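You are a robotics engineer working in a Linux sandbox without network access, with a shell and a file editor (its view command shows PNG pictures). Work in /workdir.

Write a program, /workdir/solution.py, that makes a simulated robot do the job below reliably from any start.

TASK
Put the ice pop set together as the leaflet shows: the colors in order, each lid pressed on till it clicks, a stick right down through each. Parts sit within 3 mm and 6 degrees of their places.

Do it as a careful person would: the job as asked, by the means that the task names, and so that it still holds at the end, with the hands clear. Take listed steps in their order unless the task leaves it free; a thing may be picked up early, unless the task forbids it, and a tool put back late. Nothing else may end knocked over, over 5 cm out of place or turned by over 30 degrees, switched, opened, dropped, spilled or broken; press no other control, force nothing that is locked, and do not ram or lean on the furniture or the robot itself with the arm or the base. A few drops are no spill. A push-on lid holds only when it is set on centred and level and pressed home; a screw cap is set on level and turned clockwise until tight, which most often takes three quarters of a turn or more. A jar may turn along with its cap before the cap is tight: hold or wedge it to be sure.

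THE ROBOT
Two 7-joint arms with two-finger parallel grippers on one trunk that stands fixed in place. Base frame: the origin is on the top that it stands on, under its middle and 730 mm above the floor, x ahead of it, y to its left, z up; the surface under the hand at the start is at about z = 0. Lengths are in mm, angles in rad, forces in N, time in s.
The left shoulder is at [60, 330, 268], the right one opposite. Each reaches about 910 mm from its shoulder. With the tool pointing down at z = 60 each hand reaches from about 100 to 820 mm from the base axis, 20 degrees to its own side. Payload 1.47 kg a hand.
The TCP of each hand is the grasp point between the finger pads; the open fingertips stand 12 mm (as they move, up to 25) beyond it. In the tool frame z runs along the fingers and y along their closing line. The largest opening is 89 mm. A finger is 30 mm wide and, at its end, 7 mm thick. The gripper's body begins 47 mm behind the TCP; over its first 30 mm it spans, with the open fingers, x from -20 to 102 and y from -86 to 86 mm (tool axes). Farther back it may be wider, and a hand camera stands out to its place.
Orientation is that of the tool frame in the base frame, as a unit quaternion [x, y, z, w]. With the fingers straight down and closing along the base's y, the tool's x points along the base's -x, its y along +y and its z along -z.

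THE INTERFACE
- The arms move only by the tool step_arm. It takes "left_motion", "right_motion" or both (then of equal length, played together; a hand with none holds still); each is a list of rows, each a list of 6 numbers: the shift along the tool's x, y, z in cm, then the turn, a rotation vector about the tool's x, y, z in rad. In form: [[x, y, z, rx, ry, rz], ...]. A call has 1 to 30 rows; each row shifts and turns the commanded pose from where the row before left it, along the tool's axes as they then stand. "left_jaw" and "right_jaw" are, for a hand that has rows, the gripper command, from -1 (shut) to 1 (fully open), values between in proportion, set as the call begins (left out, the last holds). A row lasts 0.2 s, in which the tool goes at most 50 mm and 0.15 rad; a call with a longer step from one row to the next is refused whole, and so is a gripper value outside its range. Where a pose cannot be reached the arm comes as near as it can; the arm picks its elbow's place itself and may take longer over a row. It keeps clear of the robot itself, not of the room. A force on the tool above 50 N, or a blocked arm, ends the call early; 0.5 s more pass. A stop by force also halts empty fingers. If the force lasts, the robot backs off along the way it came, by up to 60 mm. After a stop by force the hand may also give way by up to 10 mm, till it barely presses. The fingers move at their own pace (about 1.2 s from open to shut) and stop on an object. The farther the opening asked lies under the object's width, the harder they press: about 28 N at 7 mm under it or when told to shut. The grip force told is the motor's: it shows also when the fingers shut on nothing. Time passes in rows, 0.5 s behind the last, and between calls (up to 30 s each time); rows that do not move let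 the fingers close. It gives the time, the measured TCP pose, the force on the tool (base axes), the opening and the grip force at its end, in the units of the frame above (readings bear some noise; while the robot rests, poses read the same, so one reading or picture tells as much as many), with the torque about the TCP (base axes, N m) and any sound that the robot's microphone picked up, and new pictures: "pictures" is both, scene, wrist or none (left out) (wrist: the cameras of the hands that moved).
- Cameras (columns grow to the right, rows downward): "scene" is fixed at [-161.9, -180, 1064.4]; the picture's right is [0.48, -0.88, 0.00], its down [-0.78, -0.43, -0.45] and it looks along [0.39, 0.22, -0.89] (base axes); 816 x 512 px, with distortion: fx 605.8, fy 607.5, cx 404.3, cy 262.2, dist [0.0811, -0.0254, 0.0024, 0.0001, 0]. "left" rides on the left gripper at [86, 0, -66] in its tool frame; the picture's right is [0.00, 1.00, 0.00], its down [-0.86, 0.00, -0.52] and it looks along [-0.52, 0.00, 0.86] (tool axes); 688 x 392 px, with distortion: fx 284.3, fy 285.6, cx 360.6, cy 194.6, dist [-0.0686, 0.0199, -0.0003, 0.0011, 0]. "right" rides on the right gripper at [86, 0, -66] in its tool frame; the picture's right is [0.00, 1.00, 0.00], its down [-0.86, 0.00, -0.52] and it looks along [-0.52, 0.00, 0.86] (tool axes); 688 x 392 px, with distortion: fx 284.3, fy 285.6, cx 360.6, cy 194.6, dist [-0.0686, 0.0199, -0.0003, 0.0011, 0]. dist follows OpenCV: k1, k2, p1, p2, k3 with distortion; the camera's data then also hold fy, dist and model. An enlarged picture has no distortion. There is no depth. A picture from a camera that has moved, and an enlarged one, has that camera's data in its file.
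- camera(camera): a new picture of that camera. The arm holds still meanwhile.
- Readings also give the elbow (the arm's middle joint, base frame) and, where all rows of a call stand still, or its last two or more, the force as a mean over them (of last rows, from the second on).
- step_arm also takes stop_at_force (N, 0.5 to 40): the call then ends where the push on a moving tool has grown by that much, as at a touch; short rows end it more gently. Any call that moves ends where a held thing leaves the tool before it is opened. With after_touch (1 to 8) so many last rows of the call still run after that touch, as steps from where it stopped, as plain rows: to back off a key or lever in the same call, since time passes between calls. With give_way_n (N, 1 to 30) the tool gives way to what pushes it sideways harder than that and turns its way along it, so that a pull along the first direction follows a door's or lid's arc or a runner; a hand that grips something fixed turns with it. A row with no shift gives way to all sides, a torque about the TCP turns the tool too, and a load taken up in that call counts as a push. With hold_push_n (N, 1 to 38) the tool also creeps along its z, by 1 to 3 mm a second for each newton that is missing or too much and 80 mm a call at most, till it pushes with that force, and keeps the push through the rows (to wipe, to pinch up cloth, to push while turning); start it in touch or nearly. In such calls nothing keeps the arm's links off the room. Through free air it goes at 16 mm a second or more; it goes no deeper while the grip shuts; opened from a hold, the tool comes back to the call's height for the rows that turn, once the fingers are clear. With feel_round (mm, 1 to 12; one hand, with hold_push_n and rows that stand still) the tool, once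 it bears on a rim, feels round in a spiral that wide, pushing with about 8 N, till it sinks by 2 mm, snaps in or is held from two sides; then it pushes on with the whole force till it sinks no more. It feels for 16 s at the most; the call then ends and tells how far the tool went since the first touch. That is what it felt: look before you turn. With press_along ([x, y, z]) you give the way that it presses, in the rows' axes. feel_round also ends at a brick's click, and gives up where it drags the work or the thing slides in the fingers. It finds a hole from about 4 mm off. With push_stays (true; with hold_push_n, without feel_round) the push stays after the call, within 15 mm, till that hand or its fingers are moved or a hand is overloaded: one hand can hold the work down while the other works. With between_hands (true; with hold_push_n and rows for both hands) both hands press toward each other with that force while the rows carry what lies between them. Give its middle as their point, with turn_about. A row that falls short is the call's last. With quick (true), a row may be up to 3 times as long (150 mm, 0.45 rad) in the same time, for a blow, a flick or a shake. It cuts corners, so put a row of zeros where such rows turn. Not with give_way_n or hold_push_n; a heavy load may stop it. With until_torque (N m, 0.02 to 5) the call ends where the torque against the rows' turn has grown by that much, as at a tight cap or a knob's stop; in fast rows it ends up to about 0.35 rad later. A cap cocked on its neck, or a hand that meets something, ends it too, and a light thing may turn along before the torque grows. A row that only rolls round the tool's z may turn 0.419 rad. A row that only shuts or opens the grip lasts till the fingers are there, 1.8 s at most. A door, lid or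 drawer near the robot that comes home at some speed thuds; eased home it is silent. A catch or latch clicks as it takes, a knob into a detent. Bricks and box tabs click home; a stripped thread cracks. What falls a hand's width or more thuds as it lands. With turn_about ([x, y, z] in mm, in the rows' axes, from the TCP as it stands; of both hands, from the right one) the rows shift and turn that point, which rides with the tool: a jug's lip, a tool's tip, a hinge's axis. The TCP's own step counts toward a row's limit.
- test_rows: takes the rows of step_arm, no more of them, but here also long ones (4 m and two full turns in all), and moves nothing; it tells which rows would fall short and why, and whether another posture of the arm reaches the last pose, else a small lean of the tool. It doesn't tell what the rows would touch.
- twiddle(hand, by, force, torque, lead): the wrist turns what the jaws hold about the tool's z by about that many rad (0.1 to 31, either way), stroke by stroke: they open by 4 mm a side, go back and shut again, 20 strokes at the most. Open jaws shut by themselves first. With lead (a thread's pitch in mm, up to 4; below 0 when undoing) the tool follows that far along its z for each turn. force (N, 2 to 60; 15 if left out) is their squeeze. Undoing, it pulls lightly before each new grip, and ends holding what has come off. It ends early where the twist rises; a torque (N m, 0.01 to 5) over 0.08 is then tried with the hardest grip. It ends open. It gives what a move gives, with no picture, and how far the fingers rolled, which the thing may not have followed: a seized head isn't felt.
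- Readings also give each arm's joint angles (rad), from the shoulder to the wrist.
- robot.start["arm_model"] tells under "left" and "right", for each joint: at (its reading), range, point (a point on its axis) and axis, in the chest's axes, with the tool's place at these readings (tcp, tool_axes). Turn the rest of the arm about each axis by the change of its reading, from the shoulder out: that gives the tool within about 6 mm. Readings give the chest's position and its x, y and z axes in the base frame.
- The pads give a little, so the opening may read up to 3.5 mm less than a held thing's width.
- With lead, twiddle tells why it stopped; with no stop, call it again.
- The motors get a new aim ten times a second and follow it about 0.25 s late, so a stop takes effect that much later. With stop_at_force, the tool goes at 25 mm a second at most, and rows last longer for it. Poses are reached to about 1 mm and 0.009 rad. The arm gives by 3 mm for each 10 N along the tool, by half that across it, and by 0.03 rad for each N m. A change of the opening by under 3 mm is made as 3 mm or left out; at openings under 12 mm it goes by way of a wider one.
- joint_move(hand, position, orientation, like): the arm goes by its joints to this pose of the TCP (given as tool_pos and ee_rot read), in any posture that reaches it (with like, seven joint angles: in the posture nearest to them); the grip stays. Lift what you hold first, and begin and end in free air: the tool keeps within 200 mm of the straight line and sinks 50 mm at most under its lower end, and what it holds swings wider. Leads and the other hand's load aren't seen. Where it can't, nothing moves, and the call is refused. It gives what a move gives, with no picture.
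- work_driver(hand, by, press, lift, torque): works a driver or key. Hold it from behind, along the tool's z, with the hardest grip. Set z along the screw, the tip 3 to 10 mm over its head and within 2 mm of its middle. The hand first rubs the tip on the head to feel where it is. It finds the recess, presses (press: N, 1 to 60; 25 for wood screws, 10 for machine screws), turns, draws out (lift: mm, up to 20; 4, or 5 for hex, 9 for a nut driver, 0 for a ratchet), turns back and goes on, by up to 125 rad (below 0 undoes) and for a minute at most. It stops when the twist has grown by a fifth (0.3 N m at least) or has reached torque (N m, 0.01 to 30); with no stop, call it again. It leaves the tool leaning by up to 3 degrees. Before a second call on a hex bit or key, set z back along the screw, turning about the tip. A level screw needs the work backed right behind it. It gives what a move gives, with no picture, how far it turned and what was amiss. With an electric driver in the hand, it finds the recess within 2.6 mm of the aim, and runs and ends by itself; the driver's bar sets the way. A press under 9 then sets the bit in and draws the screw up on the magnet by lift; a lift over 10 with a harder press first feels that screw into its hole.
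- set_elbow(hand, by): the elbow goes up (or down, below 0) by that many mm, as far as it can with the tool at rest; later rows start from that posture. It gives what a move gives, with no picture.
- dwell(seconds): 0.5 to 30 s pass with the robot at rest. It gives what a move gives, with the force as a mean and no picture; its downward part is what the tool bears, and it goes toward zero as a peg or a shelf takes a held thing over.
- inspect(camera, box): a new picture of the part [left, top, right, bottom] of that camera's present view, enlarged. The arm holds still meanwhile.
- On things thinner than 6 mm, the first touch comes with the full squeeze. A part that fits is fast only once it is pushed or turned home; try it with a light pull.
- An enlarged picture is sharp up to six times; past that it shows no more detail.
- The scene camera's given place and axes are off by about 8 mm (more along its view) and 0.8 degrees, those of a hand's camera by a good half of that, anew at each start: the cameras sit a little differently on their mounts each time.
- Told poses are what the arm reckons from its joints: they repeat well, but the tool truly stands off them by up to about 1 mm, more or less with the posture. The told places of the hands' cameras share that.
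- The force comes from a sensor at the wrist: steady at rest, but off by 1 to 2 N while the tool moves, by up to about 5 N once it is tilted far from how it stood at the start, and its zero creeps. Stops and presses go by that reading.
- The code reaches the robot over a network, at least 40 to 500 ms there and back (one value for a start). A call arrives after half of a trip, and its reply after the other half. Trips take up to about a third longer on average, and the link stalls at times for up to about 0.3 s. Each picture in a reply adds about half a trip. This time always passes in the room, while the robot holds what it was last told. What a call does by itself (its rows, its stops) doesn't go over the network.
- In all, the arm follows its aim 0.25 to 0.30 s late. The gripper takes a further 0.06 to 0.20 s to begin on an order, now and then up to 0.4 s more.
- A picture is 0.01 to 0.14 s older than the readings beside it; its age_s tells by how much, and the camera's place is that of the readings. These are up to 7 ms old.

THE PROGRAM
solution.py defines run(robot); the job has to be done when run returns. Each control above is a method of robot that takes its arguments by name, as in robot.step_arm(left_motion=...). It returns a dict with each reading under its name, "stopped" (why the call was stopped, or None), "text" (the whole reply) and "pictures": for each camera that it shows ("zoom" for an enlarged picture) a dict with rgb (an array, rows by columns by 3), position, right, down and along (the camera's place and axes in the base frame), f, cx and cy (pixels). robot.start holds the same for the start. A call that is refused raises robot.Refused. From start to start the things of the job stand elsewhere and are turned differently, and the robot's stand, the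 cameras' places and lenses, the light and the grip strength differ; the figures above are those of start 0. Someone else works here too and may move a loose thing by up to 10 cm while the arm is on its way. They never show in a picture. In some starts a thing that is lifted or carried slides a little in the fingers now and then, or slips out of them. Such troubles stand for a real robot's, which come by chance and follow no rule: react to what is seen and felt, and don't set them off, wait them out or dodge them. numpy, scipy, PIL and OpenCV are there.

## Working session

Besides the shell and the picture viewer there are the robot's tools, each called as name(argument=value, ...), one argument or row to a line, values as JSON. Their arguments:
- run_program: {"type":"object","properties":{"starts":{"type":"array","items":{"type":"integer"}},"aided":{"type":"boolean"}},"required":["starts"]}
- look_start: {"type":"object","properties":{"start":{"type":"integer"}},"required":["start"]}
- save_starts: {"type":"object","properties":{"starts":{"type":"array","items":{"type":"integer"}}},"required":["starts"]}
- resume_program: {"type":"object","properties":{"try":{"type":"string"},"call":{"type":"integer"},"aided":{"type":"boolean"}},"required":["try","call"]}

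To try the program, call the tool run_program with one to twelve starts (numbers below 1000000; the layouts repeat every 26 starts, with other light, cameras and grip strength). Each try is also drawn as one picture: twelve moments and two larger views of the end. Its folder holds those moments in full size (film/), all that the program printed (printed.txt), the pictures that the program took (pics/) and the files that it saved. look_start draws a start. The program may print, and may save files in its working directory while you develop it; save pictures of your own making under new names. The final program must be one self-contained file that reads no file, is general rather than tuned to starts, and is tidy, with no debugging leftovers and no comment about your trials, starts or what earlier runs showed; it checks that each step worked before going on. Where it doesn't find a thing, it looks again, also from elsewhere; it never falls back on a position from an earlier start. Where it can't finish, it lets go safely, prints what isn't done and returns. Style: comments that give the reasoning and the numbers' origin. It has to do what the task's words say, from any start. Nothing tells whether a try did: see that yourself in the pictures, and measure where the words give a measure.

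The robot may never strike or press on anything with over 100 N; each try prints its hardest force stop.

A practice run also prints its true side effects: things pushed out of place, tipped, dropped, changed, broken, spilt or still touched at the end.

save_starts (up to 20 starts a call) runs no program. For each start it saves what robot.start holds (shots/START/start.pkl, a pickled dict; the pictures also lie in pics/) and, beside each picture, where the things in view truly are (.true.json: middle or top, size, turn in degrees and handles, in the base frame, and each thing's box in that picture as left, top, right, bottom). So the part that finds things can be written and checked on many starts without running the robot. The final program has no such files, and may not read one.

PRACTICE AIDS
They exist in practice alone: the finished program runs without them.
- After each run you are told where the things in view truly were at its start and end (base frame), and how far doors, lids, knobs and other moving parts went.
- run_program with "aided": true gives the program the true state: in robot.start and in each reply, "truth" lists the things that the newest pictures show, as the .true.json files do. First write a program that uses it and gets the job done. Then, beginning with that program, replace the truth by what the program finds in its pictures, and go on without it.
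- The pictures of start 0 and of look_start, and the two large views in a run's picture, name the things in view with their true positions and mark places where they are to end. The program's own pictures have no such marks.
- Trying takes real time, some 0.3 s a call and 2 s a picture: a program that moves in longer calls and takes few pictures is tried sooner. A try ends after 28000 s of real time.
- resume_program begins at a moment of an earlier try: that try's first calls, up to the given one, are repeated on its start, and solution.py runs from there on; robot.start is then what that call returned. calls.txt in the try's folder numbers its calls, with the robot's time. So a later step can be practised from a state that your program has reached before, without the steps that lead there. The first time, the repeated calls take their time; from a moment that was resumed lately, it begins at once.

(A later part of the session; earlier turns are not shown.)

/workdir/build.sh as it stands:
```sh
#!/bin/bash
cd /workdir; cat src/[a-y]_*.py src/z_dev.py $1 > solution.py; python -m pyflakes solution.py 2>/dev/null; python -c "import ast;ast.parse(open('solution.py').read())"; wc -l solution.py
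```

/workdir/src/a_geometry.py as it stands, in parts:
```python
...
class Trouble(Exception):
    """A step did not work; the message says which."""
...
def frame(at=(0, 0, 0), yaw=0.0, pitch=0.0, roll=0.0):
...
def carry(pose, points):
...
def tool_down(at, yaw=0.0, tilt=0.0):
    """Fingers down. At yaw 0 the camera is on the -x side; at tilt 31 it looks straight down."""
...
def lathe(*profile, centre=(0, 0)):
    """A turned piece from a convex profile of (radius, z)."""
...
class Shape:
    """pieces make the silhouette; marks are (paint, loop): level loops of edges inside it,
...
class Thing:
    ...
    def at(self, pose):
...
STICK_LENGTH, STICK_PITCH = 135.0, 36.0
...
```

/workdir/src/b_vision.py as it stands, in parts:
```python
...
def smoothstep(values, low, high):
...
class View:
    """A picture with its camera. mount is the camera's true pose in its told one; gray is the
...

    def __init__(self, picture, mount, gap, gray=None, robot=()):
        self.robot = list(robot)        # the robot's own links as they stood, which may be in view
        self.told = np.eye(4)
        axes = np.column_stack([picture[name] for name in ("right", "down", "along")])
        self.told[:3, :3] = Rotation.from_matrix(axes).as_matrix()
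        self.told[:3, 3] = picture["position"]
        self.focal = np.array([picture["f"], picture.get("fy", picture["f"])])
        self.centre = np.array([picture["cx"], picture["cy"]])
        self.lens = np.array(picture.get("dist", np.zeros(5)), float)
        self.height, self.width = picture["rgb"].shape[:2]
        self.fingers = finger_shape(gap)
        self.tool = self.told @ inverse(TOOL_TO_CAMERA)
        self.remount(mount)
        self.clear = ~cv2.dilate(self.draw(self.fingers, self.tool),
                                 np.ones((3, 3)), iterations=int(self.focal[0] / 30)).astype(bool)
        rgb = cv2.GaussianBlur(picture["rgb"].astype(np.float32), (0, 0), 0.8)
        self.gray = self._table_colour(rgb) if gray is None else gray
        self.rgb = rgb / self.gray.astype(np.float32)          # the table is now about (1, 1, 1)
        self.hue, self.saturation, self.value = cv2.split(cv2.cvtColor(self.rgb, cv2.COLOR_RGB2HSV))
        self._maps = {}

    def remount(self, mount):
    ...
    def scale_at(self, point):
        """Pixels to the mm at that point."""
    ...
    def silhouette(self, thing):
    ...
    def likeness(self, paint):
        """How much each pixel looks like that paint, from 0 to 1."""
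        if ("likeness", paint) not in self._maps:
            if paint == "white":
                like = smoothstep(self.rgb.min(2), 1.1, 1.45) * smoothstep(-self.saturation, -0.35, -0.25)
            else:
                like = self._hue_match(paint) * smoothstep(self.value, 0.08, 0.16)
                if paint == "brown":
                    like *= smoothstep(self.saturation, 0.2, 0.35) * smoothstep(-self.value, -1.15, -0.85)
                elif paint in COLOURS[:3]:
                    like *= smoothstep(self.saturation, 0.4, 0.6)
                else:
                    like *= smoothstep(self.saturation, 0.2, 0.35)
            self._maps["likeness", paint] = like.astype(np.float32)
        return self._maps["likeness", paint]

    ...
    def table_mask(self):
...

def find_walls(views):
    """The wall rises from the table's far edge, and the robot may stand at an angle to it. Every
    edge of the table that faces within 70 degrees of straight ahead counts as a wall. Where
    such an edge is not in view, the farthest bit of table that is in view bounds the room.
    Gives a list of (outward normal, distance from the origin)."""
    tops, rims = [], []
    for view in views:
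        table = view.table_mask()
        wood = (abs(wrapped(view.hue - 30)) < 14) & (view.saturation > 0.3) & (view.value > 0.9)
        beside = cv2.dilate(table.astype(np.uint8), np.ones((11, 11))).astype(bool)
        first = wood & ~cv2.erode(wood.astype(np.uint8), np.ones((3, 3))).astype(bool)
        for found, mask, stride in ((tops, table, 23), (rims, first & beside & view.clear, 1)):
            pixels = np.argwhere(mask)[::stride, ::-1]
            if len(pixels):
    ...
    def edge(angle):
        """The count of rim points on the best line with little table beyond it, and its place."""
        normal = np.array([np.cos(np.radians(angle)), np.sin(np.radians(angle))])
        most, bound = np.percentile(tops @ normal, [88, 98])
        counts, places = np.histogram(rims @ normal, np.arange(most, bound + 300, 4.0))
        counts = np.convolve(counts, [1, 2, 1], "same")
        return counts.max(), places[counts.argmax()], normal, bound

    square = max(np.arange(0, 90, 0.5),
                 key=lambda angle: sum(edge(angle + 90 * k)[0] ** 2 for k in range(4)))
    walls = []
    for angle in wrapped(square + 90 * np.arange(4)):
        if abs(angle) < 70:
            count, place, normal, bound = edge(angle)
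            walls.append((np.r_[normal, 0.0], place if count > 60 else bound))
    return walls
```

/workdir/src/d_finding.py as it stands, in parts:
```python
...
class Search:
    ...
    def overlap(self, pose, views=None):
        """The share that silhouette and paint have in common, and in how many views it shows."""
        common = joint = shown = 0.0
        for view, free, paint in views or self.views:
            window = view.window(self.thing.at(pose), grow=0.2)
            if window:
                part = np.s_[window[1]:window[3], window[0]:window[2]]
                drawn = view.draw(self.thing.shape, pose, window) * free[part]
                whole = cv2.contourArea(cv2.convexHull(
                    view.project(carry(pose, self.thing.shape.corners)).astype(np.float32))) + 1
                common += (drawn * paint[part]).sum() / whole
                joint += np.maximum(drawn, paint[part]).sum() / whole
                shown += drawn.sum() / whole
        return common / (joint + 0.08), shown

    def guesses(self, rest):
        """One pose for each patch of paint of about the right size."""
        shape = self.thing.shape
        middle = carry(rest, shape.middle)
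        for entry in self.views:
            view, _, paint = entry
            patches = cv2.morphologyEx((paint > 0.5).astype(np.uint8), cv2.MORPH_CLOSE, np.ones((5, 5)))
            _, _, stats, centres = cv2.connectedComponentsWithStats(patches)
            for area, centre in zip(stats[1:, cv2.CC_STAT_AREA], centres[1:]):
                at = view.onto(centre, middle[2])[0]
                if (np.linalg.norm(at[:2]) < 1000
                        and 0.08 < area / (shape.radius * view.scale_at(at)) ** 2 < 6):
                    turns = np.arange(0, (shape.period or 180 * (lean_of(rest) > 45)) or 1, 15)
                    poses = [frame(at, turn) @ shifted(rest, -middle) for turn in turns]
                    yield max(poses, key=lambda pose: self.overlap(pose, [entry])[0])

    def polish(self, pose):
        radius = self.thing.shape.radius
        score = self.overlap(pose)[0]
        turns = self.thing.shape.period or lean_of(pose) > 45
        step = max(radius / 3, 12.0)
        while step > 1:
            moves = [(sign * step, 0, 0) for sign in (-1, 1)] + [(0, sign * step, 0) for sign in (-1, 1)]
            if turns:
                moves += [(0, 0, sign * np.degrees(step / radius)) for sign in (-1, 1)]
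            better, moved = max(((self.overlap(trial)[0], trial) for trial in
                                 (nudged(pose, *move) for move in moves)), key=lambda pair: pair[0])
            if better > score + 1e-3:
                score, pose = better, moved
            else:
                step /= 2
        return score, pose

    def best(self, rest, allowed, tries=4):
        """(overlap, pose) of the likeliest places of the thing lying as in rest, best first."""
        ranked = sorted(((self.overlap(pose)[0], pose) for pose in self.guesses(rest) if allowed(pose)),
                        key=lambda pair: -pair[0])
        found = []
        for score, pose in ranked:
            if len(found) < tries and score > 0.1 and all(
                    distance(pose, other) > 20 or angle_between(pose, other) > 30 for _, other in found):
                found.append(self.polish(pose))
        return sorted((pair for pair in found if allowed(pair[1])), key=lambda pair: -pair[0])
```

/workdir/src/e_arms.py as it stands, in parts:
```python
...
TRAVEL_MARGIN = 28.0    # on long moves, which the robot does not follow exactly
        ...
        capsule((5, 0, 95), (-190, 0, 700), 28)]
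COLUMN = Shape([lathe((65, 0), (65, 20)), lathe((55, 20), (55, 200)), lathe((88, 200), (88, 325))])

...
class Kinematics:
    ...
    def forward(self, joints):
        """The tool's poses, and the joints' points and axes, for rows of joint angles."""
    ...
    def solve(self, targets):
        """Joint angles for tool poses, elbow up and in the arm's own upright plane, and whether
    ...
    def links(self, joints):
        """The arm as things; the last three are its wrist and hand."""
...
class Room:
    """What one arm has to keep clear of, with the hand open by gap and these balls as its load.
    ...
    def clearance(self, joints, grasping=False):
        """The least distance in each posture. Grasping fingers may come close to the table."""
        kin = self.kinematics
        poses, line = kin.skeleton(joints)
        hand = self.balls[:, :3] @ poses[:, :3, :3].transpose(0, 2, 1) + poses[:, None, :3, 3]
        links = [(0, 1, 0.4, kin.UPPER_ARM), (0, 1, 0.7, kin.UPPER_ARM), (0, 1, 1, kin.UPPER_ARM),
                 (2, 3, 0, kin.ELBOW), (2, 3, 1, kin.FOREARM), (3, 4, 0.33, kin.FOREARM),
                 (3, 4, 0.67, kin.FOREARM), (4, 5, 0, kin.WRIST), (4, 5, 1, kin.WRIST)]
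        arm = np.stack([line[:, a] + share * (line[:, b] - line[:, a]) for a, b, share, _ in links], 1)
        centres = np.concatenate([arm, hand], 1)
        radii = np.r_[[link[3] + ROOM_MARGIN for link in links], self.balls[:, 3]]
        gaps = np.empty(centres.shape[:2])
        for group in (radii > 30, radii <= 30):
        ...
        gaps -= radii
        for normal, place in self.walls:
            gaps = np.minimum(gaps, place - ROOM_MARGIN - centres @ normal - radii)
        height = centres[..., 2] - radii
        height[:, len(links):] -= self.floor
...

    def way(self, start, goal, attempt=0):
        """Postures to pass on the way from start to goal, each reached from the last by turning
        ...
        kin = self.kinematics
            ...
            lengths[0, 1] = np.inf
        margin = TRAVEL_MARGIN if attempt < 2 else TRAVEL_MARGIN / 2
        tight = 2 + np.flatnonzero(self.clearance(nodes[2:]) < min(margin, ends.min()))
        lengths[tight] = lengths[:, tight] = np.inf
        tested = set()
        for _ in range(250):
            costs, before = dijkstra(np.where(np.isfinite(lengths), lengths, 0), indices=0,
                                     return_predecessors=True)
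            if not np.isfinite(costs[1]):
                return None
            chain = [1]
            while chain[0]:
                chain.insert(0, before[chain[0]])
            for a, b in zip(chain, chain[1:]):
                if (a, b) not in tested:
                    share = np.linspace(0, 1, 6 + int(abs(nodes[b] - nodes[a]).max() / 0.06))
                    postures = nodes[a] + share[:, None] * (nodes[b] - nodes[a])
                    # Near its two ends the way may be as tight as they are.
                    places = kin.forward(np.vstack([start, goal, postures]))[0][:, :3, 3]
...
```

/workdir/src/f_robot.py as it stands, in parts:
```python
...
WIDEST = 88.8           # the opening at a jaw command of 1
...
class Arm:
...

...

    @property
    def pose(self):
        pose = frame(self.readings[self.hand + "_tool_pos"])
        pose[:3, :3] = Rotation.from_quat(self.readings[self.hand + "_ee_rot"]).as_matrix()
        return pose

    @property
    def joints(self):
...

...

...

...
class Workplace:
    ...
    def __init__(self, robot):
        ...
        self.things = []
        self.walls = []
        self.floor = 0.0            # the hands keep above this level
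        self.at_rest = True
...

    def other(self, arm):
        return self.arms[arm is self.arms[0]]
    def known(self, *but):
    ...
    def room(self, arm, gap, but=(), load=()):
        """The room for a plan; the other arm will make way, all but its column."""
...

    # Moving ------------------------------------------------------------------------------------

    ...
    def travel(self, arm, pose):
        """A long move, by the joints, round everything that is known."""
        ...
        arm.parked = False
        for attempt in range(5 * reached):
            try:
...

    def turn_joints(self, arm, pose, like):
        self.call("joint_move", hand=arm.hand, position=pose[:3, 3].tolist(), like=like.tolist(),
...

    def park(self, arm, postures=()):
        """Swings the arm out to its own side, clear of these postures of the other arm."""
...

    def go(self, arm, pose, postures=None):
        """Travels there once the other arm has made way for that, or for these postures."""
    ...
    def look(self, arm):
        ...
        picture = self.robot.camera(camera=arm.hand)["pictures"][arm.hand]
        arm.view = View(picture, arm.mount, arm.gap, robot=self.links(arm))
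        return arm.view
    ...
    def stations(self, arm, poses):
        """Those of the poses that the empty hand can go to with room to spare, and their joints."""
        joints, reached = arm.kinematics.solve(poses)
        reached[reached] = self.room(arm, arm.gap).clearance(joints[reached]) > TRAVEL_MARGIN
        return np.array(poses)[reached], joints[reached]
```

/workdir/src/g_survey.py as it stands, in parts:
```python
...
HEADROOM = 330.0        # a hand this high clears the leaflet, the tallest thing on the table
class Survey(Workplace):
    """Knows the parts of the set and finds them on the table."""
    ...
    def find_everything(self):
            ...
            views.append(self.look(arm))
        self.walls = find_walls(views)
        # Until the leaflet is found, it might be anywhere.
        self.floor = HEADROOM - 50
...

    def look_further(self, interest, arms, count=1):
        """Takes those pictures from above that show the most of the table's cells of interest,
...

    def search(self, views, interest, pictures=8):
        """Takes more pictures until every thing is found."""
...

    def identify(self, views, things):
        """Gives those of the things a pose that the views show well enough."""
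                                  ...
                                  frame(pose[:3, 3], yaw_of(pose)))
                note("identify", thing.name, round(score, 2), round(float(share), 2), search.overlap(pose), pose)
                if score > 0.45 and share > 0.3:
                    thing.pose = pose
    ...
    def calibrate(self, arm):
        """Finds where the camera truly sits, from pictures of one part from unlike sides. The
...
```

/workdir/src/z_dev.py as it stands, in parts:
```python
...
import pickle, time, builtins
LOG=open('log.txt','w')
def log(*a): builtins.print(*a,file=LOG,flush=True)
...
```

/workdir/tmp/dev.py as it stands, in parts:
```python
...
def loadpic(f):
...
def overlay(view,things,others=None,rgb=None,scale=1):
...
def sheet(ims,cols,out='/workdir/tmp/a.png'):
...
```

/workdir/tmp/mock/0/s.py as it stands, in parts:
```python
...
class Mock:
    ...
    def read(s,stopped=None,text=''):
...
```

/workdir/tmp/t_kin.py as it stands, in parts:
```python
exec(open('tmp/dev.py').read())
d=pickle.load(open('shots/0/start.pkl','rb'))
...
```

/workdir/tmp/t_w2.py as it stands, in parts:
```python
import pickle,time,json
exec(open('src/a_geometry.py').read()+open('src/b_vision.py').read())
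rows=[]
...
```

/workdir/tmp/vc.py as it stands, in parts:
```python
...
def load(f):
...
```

```bash
cd /workdir; for s in 6 11 12; do echo == $s; grep -E "^(identify|walls|calib)|REFUSED" runs/012_start$s/log.txt | cut -c1-210; done; grep "^   #" runs/012_start6/log.txt | cut -c1-170
```

```text
== 6
identify leaflet 0.69 0.44 [0.69, 2.6] [425.8, -7.3, 0.0, 46.0, 29.0, 0.0]
identify tray 0.85 0.86 [0.85, 1.95] [243.5, -137.5, 0.0, -50.1, 0.0, 0.0]
identify stick block 0.80 0.52 [0.8, 5.0] [571.2, -261.4, -0.0, 152.0, 0.0, 0.0]
identify rack plate 0.83 0.84 [0.83, 2.19] [358.8, -59.0, -0.0, 146.3, -0.0, 0.0]
identify red mold 0.80 0.68 [0.8, 4.17] [210.2, 105.4, 0.0, -0.0, -0.0, 0.0]
identify orange mold 0.67 0.69 [0.66, 3.06] [225.0, -336.4, -0.0, -0.0, 0.0, -0.0]
identify yellow mold 0.72 0.59 [0.71, 4.16] [86.6, 74.5, 0.0, -0.0, 0.0, 0.0]
identify green mold 0.80 0.78 [0.8, 1.83] [128.8, -238.1, 0.0, -0.0, 0.0, -0.0]
identify purple mold 0.85 0.76 [0.86, 4.04] [88.5, 196.5, 0.0, -0.0, 0.0, 0.0]
identify red lid 0.79 0.68 [0.79, 5.31] [471.1, -370.7, -0.0, 0.0, 0.0, 0.0]
identify orange lid 0.37 0.36 [0.37, 4.24] [318.8, -538.0, 0.0, 0.0, -0.0, 0.0]
identify orange lid 0.35 0.14 [0.34, 0.75] [58.7, 554.8, -0.0, -0.0, 0.0, 0.0]
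identify yellow lid 0.69 0.66 [0.68, 3.32] [401.6, -502.6, -0.0, -0.0, 0.0, 0.0]
identify green lid 0.90 0.71 [0.9, 4.94] [417.4, -291.0, 0.0, 0.0, 0.0, 0.0]
identify purple lid 0.86 0.53 [0.86, 5.16] [617.6, -441.4, -0.0, 0.0, -0.0, 0.0]
identify stand 0.58 0.32 [0.54, 0.4] [252.0, -189.3, 0.0, 40.5, 0.0, 0.0]
identify stand 0.63 0.65 [0.54, 0.19] [177.2, -100.0, -0.0, 37.8, -0.0, -0.0]
identify orange lid 0.37 0.36 [0.37, 4.24] [318.8, -538.0, 0.0, 0.0, -0.0, 0.0]
identify orange lid 0.35 0.14 [0.34, 0.75] [58.7, 554.8, -0.0, -0.0, 0.0, 0.0]
identify orange lid 0.37 0.36 [0.37, 4.24] [318.8, -538.0, 0.0, 0.0, -0.0, 0.0]
identify orange lid 0.35 0.14 [0.34, 0.75] [58.7, 554.8, -0.0, -0.0, 0.0, 0.0]
identify orange lid 0.37 0.36 [0.37, 4.24] [318.8, -538.0, 0.0, 0.0, -0.0, 0.0]
identify orange lid 0.35 0.14 [0.34, 0.75] [58.7, 554.8, -0.0, -0.0, 0.0, 0.0]
identify orange lid 0.37 0.36 [0.37, 4.24] [318.8, -538.0, 0.0, 0.0, -0.0, 0.0]
identify orange lid 0.35 0.14 [0.34, 0.75] [58.7, 554.8, -0.0, -0.0, 0.0, 0.0]
identify orange lid 0.37 0.36 [0.37, 4.24] [318.8, -538.0, 0.0, 0.0, -0.0, 0.0]
identify orange lid 0.35 0.09 [0.34, 2.01] [66.9, 550.7, -0.0, 0.0, -0.0, -0.0]
identify orange lid 0.37 0.36 [0.37, 4.24] [318.8, -538.0, 0.0, 0.0, -0.0, 0.0]
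identify orange lid 0.35 0.09 [0.34, 2.01] [66.9, 550.7, -0.0, 0.0, -0.0, -0.0]
identify orange lid 0.37 0.36 [0.37, 4.24] [318.8, -538.0, 0.0, 0.0, -0.0, 0.0]
identify orange lid 0.35 0.09 [0.34, 2.01] [66.9, 550.7, -0.0, 0.0, -0.0, -0.0]
identify orange lid 0.37 0.36 [0.37, 4.24] [318.8, -538.0, 0.0, 0.0, -0.0, 0.0]
identify orange lid 0.35 0.09 [0.34, 2.01] [66.9, 550.7, -0.0, 0.0, -0.0, -0.0]
walls [(array([0.70710678, 0.70710678, 0.        ]), np.float64(494.96179167691656)), (array([ 0.70710678, -0.70710678,  0.        ]), np.float64(902.4535394569286))] cpu 45.741515538
== 11
identify leaflet 0.72 0.42 [0.72, 3.15] [538.0, -96.0, -0.0, 2.8, 29.0, 0.0]
identify tray 0.83 0.28 [0.81, 3.19] [235.4, -47.4, 0.0, 101.0, 0.0, -0.0]
identify tray 0.83 0.27 [0.81, 3.18] [235.6, -47.3, 0.0, 101.0, 0.0, -0.0]
identify stick block 0.70 0.34 [0.7, 3.5] [411.0, -374.6, 0.0, 82.4, 0.0, -0.0]
identify rack plate 0.64 0.56 [0.64, 3.27] [457.1, 35.7, -0.0, 89.4, -0.0, 0.0]
identify red mold 0.78 0.58 [0.78, 2.18] [250.8, 226.7, 0.0, -0.0, -0.0, -0.0]
identify orange mold 0.72 0.41 [0.72, 2.59] [312.6, 326.6, 0.0, 0.0, -0.0, -0.0]
identify yellow mold 0.70 0.37 [0.7, 2.87] [88.2, 94.7, 0.0, -0.0, 0.0, -0.0]
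identify green mold 0.76 0.56 [0.76, 2.9] [178.9, 351.7, -0.0, 0.0, 0.0, 0.0]
identify purple mold 0.70 0.38 [0.7, 3.17] [335.4, 189.1, 0.0, 0.0, 0.0, 0.0]
identify red lid 0.61 0.36 [0.59, 5.7] [427.8, -240.7, -0.0, 0.0, 0.0, 0.0]
identify orange lid 0.74 0.32 [0.74, 4.78] [323.8, -504.1, -0.0, -0.0, -0.0, 0.0]
identify yellow lid 0.75 0.39 [0.75, 5.34] [210.0, -413.5, -0.0, -0.0, 0.0, -0.0]
identify green lid 0.72 0.39 [0.71, 4.96] [245.6, -330.4, 0.0, -0.0, 0.0, 0.0]
identify purple lid 0.76 0.45 [0.74, 3.26] [314.2, -368.5, 0.0, -0.0, 0.0, 0.0]
identify stand 0.63 0.39 [0.57, 2.13] [410.8, 265.2, -0.0, 118.8, -0.0, -0.0]
identify stand 0.54 0.26 [0.54, 1.19] [339.3, 876.8, 0.0, 116.4, -0.0, 0.0]
identify stand 0.54 0.24 [0.53, 1.18] [340.2, 878.1, 0.0, 118.1, -0.0, 0.0]
identify tray 0.83 0.24 [0.81, 3.2] [235.1, -47.2, 0.0, 101.0, 0.0, -0.0]
identify tray 0.83 0.24 [0.82, 3.19] [234.8, -47.3, 0.0, 100.9, 0.0, -0.0]
identify stand 0.60 0.34 [0.6, 0.69] [726.5, 230.7, 0.0, 118.3, 0.0, -0.0]
identify tray 0.81 0.35 [0.81, 3.32] [232.6, -48.0, 0.0, 99.4, 0.0, 0.0]
walls [(array([1., 0., 0.]), np.float64(742.1869405577901))] cpu 22.297236048000002
calibrate right rack plate 4 0.96 [452.2, 34.4, 1.6, 89.5, -0.0, -0.0] [-1.8, 1.3, -3.6, -0.4, 0.2, 0.0]
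calibrate left rack plate 4 0.96 [452.7, 34.1, 1.5, 89.9, -0.0, -0.0] [3.0, -2.9, -3.0, -0.1, -0.6, 0.1]
== 12
identify leaflet 0.69 0.37 [0.68, 1.56] [495.6, 45.1, 0.0, 43.2, 29.0, 0.0]
identify tray 0.85 0.42 [0.85, 3.37] [351.6, -146.7, 0.0, -48.6, 0.0, -0.0]
identify stick block 0.72 0.46 [0.7, 4.69] [716.7, -236.7, -0.0, 149.1, -0.0, -0.0]
identify rack plate 0.58 0.32 [0.57, 3.1] [466.4, -101.9, -0.0, 137.8, -0.0, 0.0]
identify red mold 0.75 0.44 [0.74, 2.63] [134.9, -216.3, -0.0, -0.0, -0.0, -0.0]
identify orange mold 0.70 0.38 [0.7, 3.06] [274.9, -304.3, -0.0, 0.0, 0.0, -0.0]
identify yellow mold 0.70 0.34 [0.69, 4.16] [203.4, 141.5, -0.0, -0.0, -0.0, 0.0]
identify green mold 0.73 0.41 [0.72, 4.13] [100.8, 123.3, -0.0, 0.0, 0.0, 0.0]
identify purple mold 0.73 0.45 [0.72, 2.37] [18.5, -130.3, -0.0, 0.0, -0.0, -0.0]
identify red lid 0.71 0.22 [0.7, 5.33] [514.4, -330.2, -0.0, -0.0, -0.0, 0.0]
identify orange lid 0.64 0.35 [0.64, 4.12] [474.2, -578.2, -0.0, -0.0, -0.0, 0.0]
identify yellow lid 0.69 0.31 [0.67, 5.35] [616.4, -407.9, -0.0, -0.0, 0.0, 0.0]
identify green lid 0.73 0.17 [0.73, 5.31] [398.4, -375.2, -0.0, -0.0, 0.0, 0.0]
identify green lid 0.18 0.42 [0.13, 0.7] [101.2, 126.1, -0.0, -0.0, 0.0, 0.0]
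identify purple lid 0.77 0.39 [0.77, 3.22] [700.3, -446.1, -0.0, -0.0, 0.0, 0.0]
identify stand 0.63 0.30 [0.59, 3.87] [516.7, -49.9, -0.0, 26.7, -0.0, -0.0]
identify stand 0.60 0.21 [0.6, 0.49] [-278.9, 449.6, 0.0, 116.2, 0.0, -0.0]
identify stand 0.63 0.30 [0.59, 3.87] [516.7, -49.9, -0.0, 26.7, -0.0, -0.0]
identify stand 0.60 0.21 [0.6, 0.49] [-278.9, 449.6, 0.0, 116.2, 0.0, -0.0]
identify red lid 0.71 0.22 [0.7, 5.33] [514.4, -330.2, -0.0, -0.0, -0.0, 0.0]
identify green lid 0.73 0.17 [0.73, 5.31] [398.4, -375.2, -0.0, -0.0, 0.0, 0.0]
identify green lid 0.18 0.42 [0.13, 0.7] [101.2, 126.1, -0.0, -0.0, 0.0, 0.0]
identify stand 0.63 0.30 [0.59, 3.87] [516.7, -49.9, -0.0, 26.7, -0.0, -0.0]
identify stand 0.60 0.21 [0.6, 0.49] [-278.9, 449.6, 0.0, 116.2, 0.0, -0.0]
identify stand 0.63 0.30 [0.59, 3.87] [516.7, -49.9, -0.0, 26.7, -0.0, -0.0]
identify stand 0.60 0.21 [0.6, 0.49] [-278.9, 449.6, 0.0, 116.2, 0.0, -0.0]
identify red lid 0.71 0.22 [0.7, 5.33] [514.4, -330.2, -0.0, -0.0, -0.0, 0.0]
identify green lid 0.73 0.17 [0.73, 5.31] [398.4, -375.2, -0.0, -0.0, 0.0, 0.0]
identify stand 0.63 0.30 [0.59, 3.87] [516.7, -49.9, -0.0, 26.7, -0.0, -0.0]
identify stand 0.55 0.18 [0.53, 0.96] [-52.8, 536.6, 0.0, 75.9, 0.0, -0.0]
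identify stand 0.63 0.30 [0.59, 3.87] [516.7, -49.9, -0.0, 26.7, -0.0, -0.0]
identify stand 0.55 0.18 [0.53, 0.96] [-52.8, 536.6, 0.0, 75.9, 0.0, -0.0]
identify red lid 0.71 0.22 [0.7, 5.33] [514.4, -330.2, -0.0, -0.0, -0.0, 0.0]
identify green lid 0.73 0.17 [0.73, 5.31] [398.4, -375.2, -0.0, -0.0, 0.0, 0.0]
identify stand 0.63 0.30 [0.59, 3.87] [516.7, -49.9, -0.0, 26.7, -0.0, -0.0]
identify stand 0.55 0.18 [0.53, 0.96] [-52.8, 536.6, 0.0, 75.9, 0.0, -0.0]
identify stand 0.63 0.30 [0.59, 3.87] [516.7, -49.9, -0.0, 26.7, -0.0, -0.0]
identify stand 0.55 0.18 [0.53, 0.96] [-52.8, 536.6, 0.0, 75.9, 0.0, -0.0]
identify red lid 0.71 0.22 [0.7, 5.33] [514.4, -330.2, -0.0, -0.0, -0.0, 0.0]
identify green lid 0.73 0.17 [0.73, 5.31] [398.4, -375.2, -0.0, -0.0, 0.0, 0.0]
identify stand 0.63 0.30 [0.59, 3.87] [516.7, -49.9, -0.0, 26.7, -0.0, -0.0]
identify stand 0.55 0.18 [0.53, 0.96] [-52.8, 536.6, 0.0, 75.9, 0.0, -0.0]
identify stand 0.63 0.30 [0.59, 3.87] [516.7, -49.9, -0.0, 26.7, -0.0, -0.0]
identify stand 0.55 0.18 [0.53, 0.96] [-52.8, 536.6, 0.0, 75.9, 0.0, -0.0]
identify red lid 0.71 0.22 [0.7, 5.33] [514.4, -330.2, -0.0, -0.0, -0.0, 0.0]
identify red lid 0.42 0.00 [0.42, 0.38] [-322.1, 686.1, 0.0, 0.0, 0.0, 0.0]
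identify green lid 0.73 0.17 [0.73, 5.31] [398.4, -375.2, -0.0, -0.0, 0.0, 0.0]
identify green lid 0.19 0.30 [0.14, 1.23] [104.3, 124.3, -0.0, -0.0, 0.0, -0.0]
identify stand 0.63 0.30 [0.59, 3.87] [516.7, -49.9, -0.0, 26.7, -0.0, -0.0]
identify stand 0.52 0.08 [0.51, 1.05] [-274.3, 445.7, 0.0, 104.5, 0.0, -0.0]
identify stand 0.63 0.30 [0.59, 3.87] [516.7, -49.9, -0.0, 26.7, -0.0, -0.0]
identify stand 0.52 0.08 [0.51, 1.05] [-274.3, 445.7, 0.0, 104.5, 0.0, -0.0]
identify red lid 0.71 0.22 [0.7, 5.33] [514.4, -330.2, -0.0, -0.0, -0.0, 0.0]
identify red lid 0.42 0.00 [0.42, 0.38] [-322.1, 686.1, 0.0, 0.0, 0.0, 0.0]
identify green lid 0.73 0.17 [0.73, 5.31] [398.4, -375.2, -0.0, -0.0, 0.0, 0.0]
identify green lid 0.19 0.30 [0.14, 1.23] [104.3, 124.3, -0.0, -0.0, 0.0, -0.0]
identify stand 0.63 0.30 [0.59, 3.87] [516.7, -49.9, -0.0, 26.7, -0.0, -0.0]
identify stand 0.52 0.08 [0.51, 1.05] [-274.3, 445.7, 0.0, 104.5, 0.0, -0.0]
identify stand 0.63 0.30 [0.59, 3.87] [516.7, -49.9, -0.0, 26.7, -0.0, -0.0]
identify stand 0.52 0.08 [0.51, 1.05] [-274.3, 445.7, 0.0, 104.5, 0.0, -0.0]
identify red lid 0.71 0.22 [0.7, 5.33] [514.4, -330.2, -0.0, -0.0, -0.0, 0.0]
identify red lid 0.42 0.00 [0.42, 0.38] [-322.1, 686.1, 0.0, 0.0, 0.0, 0.0]
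identify green lid 0.73 0.17 [0.73, 5.31] [398.4, -375.2, -0.0, -0.0, 0.0, 0.0]
identify green lid 0.19 0.30 [0.14, 1.23] [104.3, 124.3, -0.0, -0.0, 0.0, -0.0]
identify stand 0.63 0.30 [0.59, 3.87] [516.7, -49.9, -0.0, 26.7, -0.0, -0.0]
identify stand 0.52 0.08 [0.51, 1.05] [-274.3, 445.7, 0.0, 104.5, 0.0, -0.0]
identify stand 0.63 0.30 [0.59, 3.87] [516.7, -49.9, -0.0, 26.7, -0.0, -0.0]
identify stand 0.52 0.08 [0.51, 1.05] [-274.3, 445.7, 0.0, 104.5, 0.0, -0.0]
identify red lid 0.71 0.22 [0.7, 5.33] [514.4, -330.2, -0.0, -0.0, -0.0, 0.0]
identify red lid 0.42 0.00 [0.42, 0.38] [-322.1, 686.1, 0.0, 0.0, 0.0, 0.0]
identify green lid 0.73 0.17 [0.73, 5.31] [398.4, -375.2, -0.0, -0.0, 0.0, 0.0]
identify green lid 0.19 0.30 [0.14, 1.23] [104.3, 124.3, -0.0, -0.0, 0.0, -0.0]
identify stand 0.63 0.30 [0.59, 3.87] [516.7, -49.9, -0.0, 26.7, -0.0, -0.0]
identify stand 0.52 0.08 [0.51, 1.05] [-274.3, 445.7, 0.0, 104.5, 0.0, -0.0]
identify stand 0.63 0.30 [0.59, 3.87] [516.7, -49.9, -0.0, 26.7, -0.0, -0.0]
identify stand 0.52 0.08 [0.51, 1.05] [-274.3, 445.7, 0.0, 104.5, 0.0, -0.0]
walls [(array([0.70710678, 0.70710678, 0.        ]), np.float64(586.1874316732268)), (array([ 0.70710678, -0.70710678,  0.        ]), np.float64(994.7325294463251))] cpu 54.481891712
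   #1 t=2.3 step_ l [462.5, 23.4, 359.6] F [0.0, -0.1, -0.2] gap 9.2 q [0.43, 0.11, 0.24, 1.53, -0.02, 1.5, -2.47] {'left_jaw': -0.7747747747747747}  
   #2 camera left 
   #3 t=4.3 step_ r [409.2, -321.3, 360.4] F [-0.1, 0.0, -0.2] gap 10.4 q [1.35, -0.83, -0.82, 2.04, -0.57, 1.71, -2.52] {'right_jaw': -0.7747747747747747}  
   #4 camera right 
   #5 t=6.6 joint r [352.3, -440.8, 391.9] F [-0.3, 0.0, -0.5] gap 10.4 q [0.56, -0.76, -0.55, 2.09, -0.39, 1.66, -1.67]   
   #6 t=8.4 joint r [286.5, -520.8, 390.4] F [-0.2, 0.1, -0.2] gap 10.4 q [-0.25, -0.68, -0.27, 2.14, -0.19, 1.59, -0.84]   
   #7 t=10.2 joint r [209.9, -589.9, 359.3] F [0.0, -0.1, -0.3] gap 10.4 q [-1.01, -0.59, -0.03, 2.2, -0.01, 1.54, 0.02]   
   #8 t=15.9 joint l [260.0, -16.4, 374.6] F [0.3, 0.0, -0.2] gap 9.2 q [1.25, -0.19, 0.09, 1.89, -0.5, 1.61, 1.89]   
   #10 camera left 
   #11 t=18.4 joint r [244.4, -651.1, 359.7] F [0.0, 0.1, -0.2] gap 10.4 q [-1.0, -0.36, -0.04, 2.02, -0.01, 1.48, 0.01]   
   #12 t=20.4 joint r [124.8, -694.0, 359.6] F [-0.2, 0.0, 0.0] gap 10.4 q [-1.35, -0.36, -0.04, 2.02, -0.01, 1.48, 0.01]   
   #13 t=25.5 joint l [60.0, -70.0, 375.2] F [0.1, -0.5, 0.3] gap 9.2 q [1.22, -0.19, 0.03, 1.89, 0.52, 1.62, -1.91]   
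   #15 camera left 
   #16 t=31.8 joint l [392.6, -2.3, 435.3] F [0.2, -0.5, -0.5] gap 9.2 q [0.95, 0.07, 0.12, 1.44, -0.54, 1.76, 1.78]   
   #17 t=32.9 joint l [442.0, -51.5, 375.1] F [0.3, -0.1, -0.3] gap 9.2 q [1.01, 0.29, 0.02, 1.32, -0.53, 1.66, 1.8]   
   #19 camera left 
   #20 t=39.1 joint l [259.7, -16.6, 375.6] F [0.3, 0.1, 0.3] gap 9.2 q [0.72, -0.2, 0.01, 1.89, 0.52, 1.62, -1.9]   
   #22 camera left 
   #23 t=75.5 joint l [284.6, 199.8, 375.0] F [0.1, -0.2, -0.2] gap 9.2 q [0.93, -0.63, 0.05, 2.23, -0.47, 1.77, 1.97]   
   #25 camera left 
```

```bash
cd /workdir && python tmp/sheet.py tmp/a.png 2 $(ls runs/012_start11/pics/0[1-4]*_{left,right}.png | head -10); ls runs/012_start11/pics/*.png | xargs -n1 basename | tr '\n' ' '
```

```text
000_left.png 000_right.png 000_scene.png 002_left.png 004_right.png 012_left.png 016_left.png 019_left.png 023_left.png 032_right.png 037_right.png 041_right.png 044_right.png 049_left.png 053_left.png 061_zoom.png 065_zoom.png 068_zoom.png 072_zoom.png 079_zoom.png 083_zoom.png 088_zoom.png 091_zoom.png 
```

View /workdir/tmp/a.png

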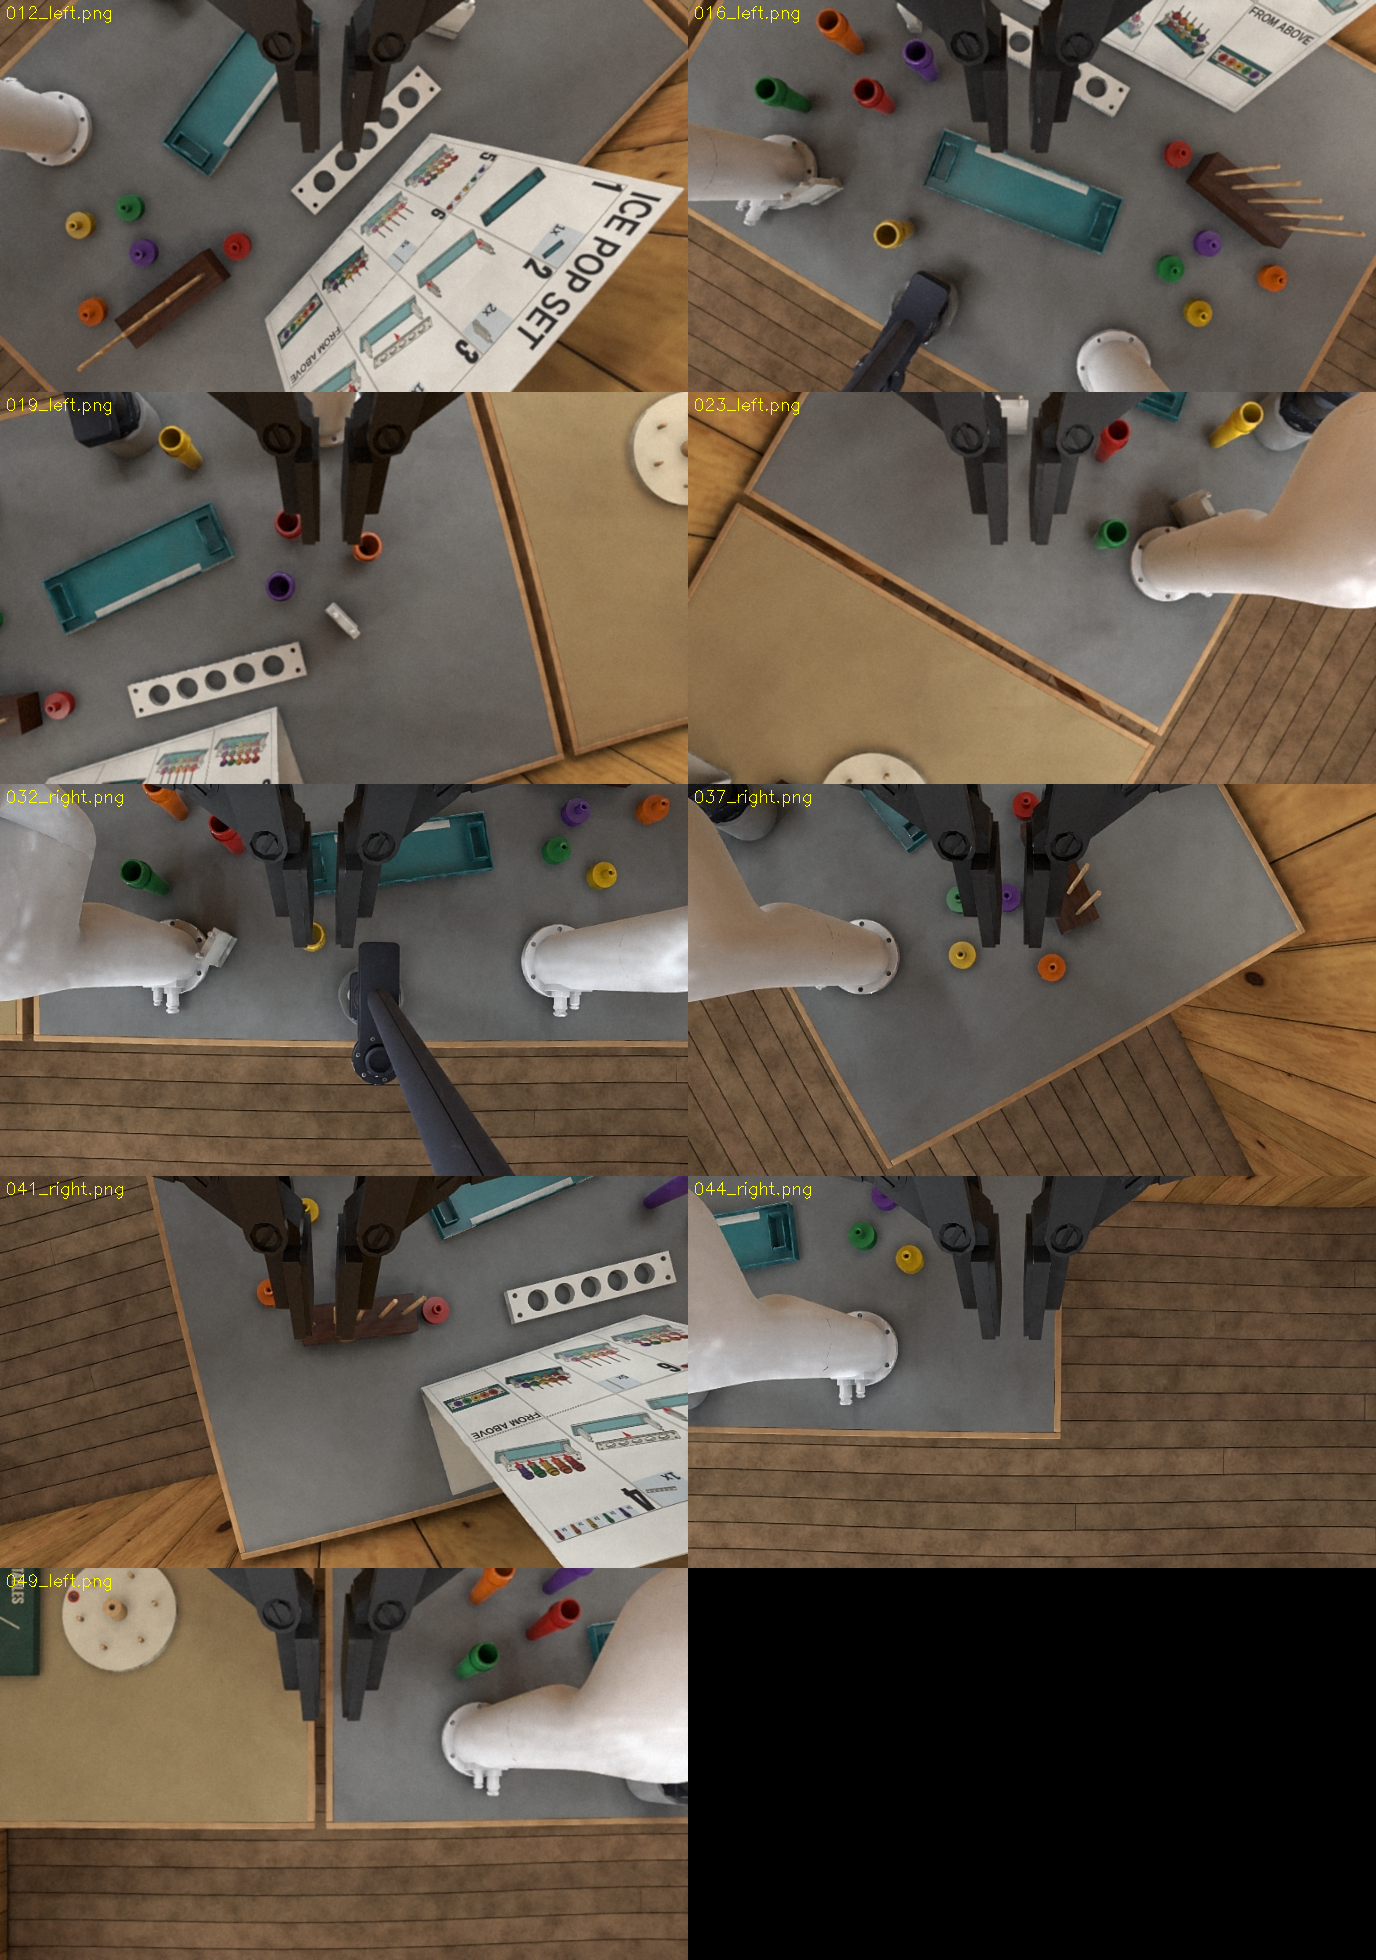

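```bash
cd /workdir && python - <<'E'
s=open('src/b_vision.py').read()
s=s.replace('''                like = smoothstep(self.rgb.min(2), 1.1, 1.45) * smoothstep(-self.saturation, -0.35, -0.25)
''','''                # White in shade is no lighter than the table in the light, so compare it with
                # the table close by.
                table = self.table_mask().astype(np.float32)
                nearby = ((cv2.GaussianBlur(table * self.value, (0, 0), 9) + 0.01)
                          / (cv2.GaussianBlur(table, (0, 0), 9) + 0.01))
                like = smoothstep(self.value / nearby, 1.12, 1.4) * smoothstep(-self.saturation, -0.3, -0.2)
''')
s=s.replace("like *= smoothstep(self.saturation, 0.4, 0.6)","like *= smoothstep(self.saturation, 0.35, 0.5)")
old=s[s.index("def find_walls(views):"):s.index("    tops, rims = [], []")]
s=s.replace(old,'''def find_table(views):
    """The gray table's four edges, from its wooden rim, as (outward normal, distance from the
    origin, whether it was seen). For an edge out of view, the distance is that of the farthest
    bit of table in view."""
''')
s=s[:s.index("    walls = []\n")]+'''    sides = []
    for angle in square + 90 * np.arange(4):
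        count, place, normal, bound = edge(angle)
        sides.append((np.r_[normal, 0.0], place if count > 60 else bound, count > 60))
    return sides
'''
open('src/b_vision.py','w').write(s)

s=open('src/d_finding.py').read()
s=s.replace("(joint + 0.08)","(joint + 0.3)")
s=s.replace('''"""The share that silhouette and paint have in common, and in how many views it shows."""
        common = joint = shown = 0.0''','''"""The share that silhouette and paint have in common; less where little of it shows."""
        common = joint = 0.0''').replace("                shown += drawn.sum() / whole\n","").replace("(joint + 0.3), shown","(joint + 0.3)")
s=s.replace("[entry])[0])","[entry]))").replace("self.overlap(pose)[0]","self.overlap(pose)").replace("self.overlap(trial)[0]","self.overlap(trial)")
s=s.replace("def guesses(self, rest):","def guesses(self, rest, allowed):").replace("if (np.linalg.norm(at[:2]) < 1000\n                        and 0.08 < area / (shape.radius * view.scale_at(at)) ** 2 < 6):","if allowed(at) and 0.08 < area / (shape.radius * view.scale_at(at)) ** 2 < 6:")
s=s.replace("for pose in self.guesses(rest) if allowed(pose))","for pose in self.guesses(rest, allowed))").replace("if allowed(pair[1]))","if allowed(pair[1][:3, 3]))")
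open('src/d_finding.py','w').write(s)

s=open('src/e_arms.py').read()
s=s.replace("COLUMN = Shape([lathe((65, 0), (65, 20)), lathe((55, 20), (55, 200)), lathe((88, 200), (88, 325))])","COLUMN = Shape([lathe((64, 0), (64, 14)), lathe((50, 14), (50, 200)), lathe((85, 200), (85, 325))])")
open('src/e_arms.py','w').write(s)

s=open('src/f_robot.py').read()
s=s.replace('''        self.walls = []
''','''        self.sides = []             # of the table
''')
s=s.replace('''    def other(self, arm):''','''    @property
    def walls(self):
        """A wall rises from the table's far edge, and the robot may stand at an angle to it. So
        each edge that faces within 70 degrees of straight ahead is taken for a wall."""
        return [(normal, place) for normal, place, _ in self.sides if normal[0] > 0.34]

    def other(self, arm):''')
s=s.replace('''    # Moving ----''','''    def reach(self, arm, poses):
        """Joint angles for the poses, and which are reached. A hand swings about 450 mm wide of
        its shoulder, so it cannot get past a wall that is closer than that."""
        kin = arm.kinematics
        joints, reached = kin.solve(poses)
        for normal, place in self.walls:
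            if place - kin.shoulder @ normal < 450:
                facing = np.arctan2(normal[1], normal[0]) * np.sign(kin.axes[0, 2])
                reached &= (joints[:, 0] > facing) == (arm.joints[0] + arm.joints[2] > facing)
        return joints, reached

    # Moving ----''')
old=s[s.index("        for attempt in range(5 * reached):"):s.index("    def turn_joints")]
new='''        margin = TRAVEL_MARGIN
        for attempt in range(5 * reached):
            way = room.way(arm.joints, goal, margin, attempt) or room.way(arm.joints, goal, margin / 2, attempt)
            if not way:
                break
            try:
                for joints in way:
                    # joint_move keeps near the straight line, so wide swings go in pieces.
                    count = 1 + int(abs(joints - arm.joints)[:6].max() / 1.1)
                    for like in np.linspace(arm.joints, joints, count + 1)[1:]:
                        self.turn_joints(arm, pose if np.allclose(like, goal) else kin.forward(like)[0][0], like)
                return
            except self.robot.Refused:
                continue
        raise Trouble(f"the {arm.hand} arm finds no way to {np.round(pose[:3, 3])}")

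'''
s=s.replace(old,new)
old=s[s.index("    def park(self"):s.index("    def go(self")]
new='''    def park(self, arm, postures=None):
        """Swings the arm away from the work, and clear of these postures of the other arm."""
        kin, other = arm.kinematics, self.other(arm)
        postures = [other.joints] if postures is None else postures

        def spare(things):
            return Room(other.kinematics, things, [], WIDEST / 2).clearance(postures, True).min()

        if arm.parked and spare(kin.links(arm.joints)) > spare([kin.column]) - 5:
            return
        side = np.sign(kin.shoulder[1])
        poses, joints = self.stations(arm, [
            tool_down(carry(frame(kin.shoulder * (1, 1, 0), side * bearing), (radius, 0, z)), side * bearing + 180)
            for bearing in range(-140, 161, 20)
            for radius, z in ((220, 540), (300, 400), (370, 400), (440, 400), (320, 560))])
        if len(poses):
            places = poses[:, :3, 3]
            # Far from the work and the other arm, but not stretched out over the table's edge.
            costs = (-np.minimum(np.linalg.norm(places[:, :2] - (300, -150 * side), axis=1), 750) / 30
                     + np.linalg.norm(places[:, :2] - kin.shoulder[:2], axis=1) / 50
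                     + abs(joints - arm.joints)[:, :4].sum(1)
                     - [spare(kin.links(each)) for each in joints])
            for k in costs.argsort()[:3]:
                try:
                    self.travel(arm, poses[k])
                except Trouble:
                    continue
                arm.parked = True
                return
        raise Trouble(f"there is no place to park the {arm.hand} arm")

'''
s=s.replace(old,new)
s=s.replace("        joints, reached = arm.kinematics.solve(poses)\n        reached[reached] =","        joints, reached = self.reach(arm, poses)\n        if reached.any():\n            reached[reached] =")
open('src/f_robot.py','w').write(s)

s=open('src/e_arms.py').read()
s=s.replace("def way(self, start, goal, attempt=0):","def way(self, start, goal, margin, attempt):").replace("        margin = TRAVEL_MARGIN if attempt < 2 else TRAVEL_MARGIN / 2\n","").replace("for _ in range(250):","for _ in range(150):")
open('src/e_arms.py','w').write(s)

s=open('src/g_survey.py').read()
old=s[s.index("        self.walls = find_walls(views)\n"):s.index("    def look_further")]
new='''        self.sides = find_table(views)
        self.floor = HEADROOM - 50      # until the leaflet is found, it might be anywhere
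        interest = np.ones(len(self.cells))
        for arm in self.arms:
            views += self.look_further(interest, [arm], 4)
            self.sides = find_table(views) or self.sides
        views = views[2:]
        self.identify(views, self.things)
        self.search(views, interest, [self.board, self.tray, self.plate])
        self.floor = STICK_LENGTH + 10
        for arm in self.arms[::-1]:
            self.calibrate(arm)
        # The same pictures show more once the cameras' true places are known.
        for view in views:
            view.remount(view.arm.mount)
        for thing in self.things:
            thing.pose = None
        self.search(views, interest, self.things)
        self.floor = 0.0

'''
s=s.replace(old,new)
s=s.replace('''        for normal, place in self.walls:
            wanted &= self.cells @ normal < place
''','''        wanted &= self.on_table(self.cells)
''')
old=s[s.index("    def search(self"):s.index("    def identify")]
new='''    def search(self, views, interest, things):
        """Looks for those of the things that have no pose, in more pictures if need be."""
        for attempt in range(7):
            self.identify(views, [thing for thing in things if thing.pose is None])
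            missing = [thing.name for thing in things if thing.pose is None]
            if not missing:
                return
            if attempt < 6:
                views += self.look_further(interest, [arm for arm in self.arms if not arm.load], 2)
        raise Trouble("not found: " + ", ".join(missing))

    def on_table(self, points):
        inside = np.linalg.norm(points[..., :2], axis=-1) < 1000
        for normal, place, seen in self.sides:
            inside &= points @ normal < place + (0 if seen else 300)
        return inside

'''
s=s.replace(old,new)
s=s.replace("search.overlap(pose), pose)","pose)").replace("score > 0.45 and share > 0.3","score > 0.38")
open('src/g_survey.py','w').write(s)
s=open('src/b_vision.py').read()
s=s.replace('''    def __init__(self, picture, mount, gap, gray=None, robot=()):
''','''    def __init__(self, picture, mount, gap, gray=None, robot=(), arm=None):
        self.arm = arm
''')
open('src/b_vision.py','w').write(s)
for f in ('src/f_robot.py','src/g_survey.py'):
    s=open(f).read().replace("robot=self.links(arm))","robot=self.links(arm), arm=arm)"); open(f,'w').write(s)
E
cat > tmp/t_id.py <<'E'
exec(open('tmp/dev.py').read()+open('src/z_dev.py').read().replace("open('log.txt','w')","sys.stdout"))
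def rebuild(run):
    S=pickle.load(open(run+'/survey.pkl','rb'))
    class R: start=S['start']
    w=Survey(R); views=[]
    for a,m in zip(w.arms,S['mounts']): a.mount=m
    for n,h,rd in S['keep']:
        w.readings.update(rd); arm=w.arms[h=='right']
        views.append(View(loadpic(f'{run}/pics/{n:03d}_{h}.png'),arm.mount,arm.gap,robot=w.links(arm),arm=arm))
    return w,views,S
if __name__=='__main__':
  for run in sys.argv[1:]:
    w,views,S=rebuild(run); t=time.time()
    w.sides=find_table(views); print(run,[(round(np.degrees(np.arctan2(n[1],n[0]))),round(p),bool(s)) for n,p,s in w.sides])
    w.identify(views,w.things); print(time.time()-t)
    ims=[]
    for v in views[2:10]:
        im=overlay(v,[t for t in w.known()]).copy()[::-1,::-1].copy()
        for th in v.robot:
            cs=cv2.findContours(v.silhouette(th),cv2.RETR_EXTERNAL,cv2.CHAIN_APPROX_SIMPLE)[0]; cv2.drawContours(im,cs,-1,(255,100,0),1)
        im[v.likeness('white')>.5,2]=255
        ims.append(im[::-1,::-1])
    sheet(ims,2)
E
python tmp/t_id.py runs/012_start6 runs/012_start12 runs/012_start11
```

```text
Traceback (most recent call last):
  File "/workdir/tmp/t_id.py", line 13, in <module>
    w,views,S=rebuild(run); t=time.time()
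              ~~~~~~~^^^^^
  File "/workdir/tmp/t_id.py", line 9, in rebuild
    views.append(View(loadpic(f'{run}/pics/{n:03d}_{h}.png'),arm.mount,arm.gap,robot=w.links(arm),arm=arm))
                      ~~~~~~~^^^^^^^^^^^^^^^^^^^^^^^^^^^^^^^
  File "<string>", line 5, in loadpic
FileNotFoundError: [Errno 2] No such file or directory: 'runs/012_start6/pics/010_left.json'
```

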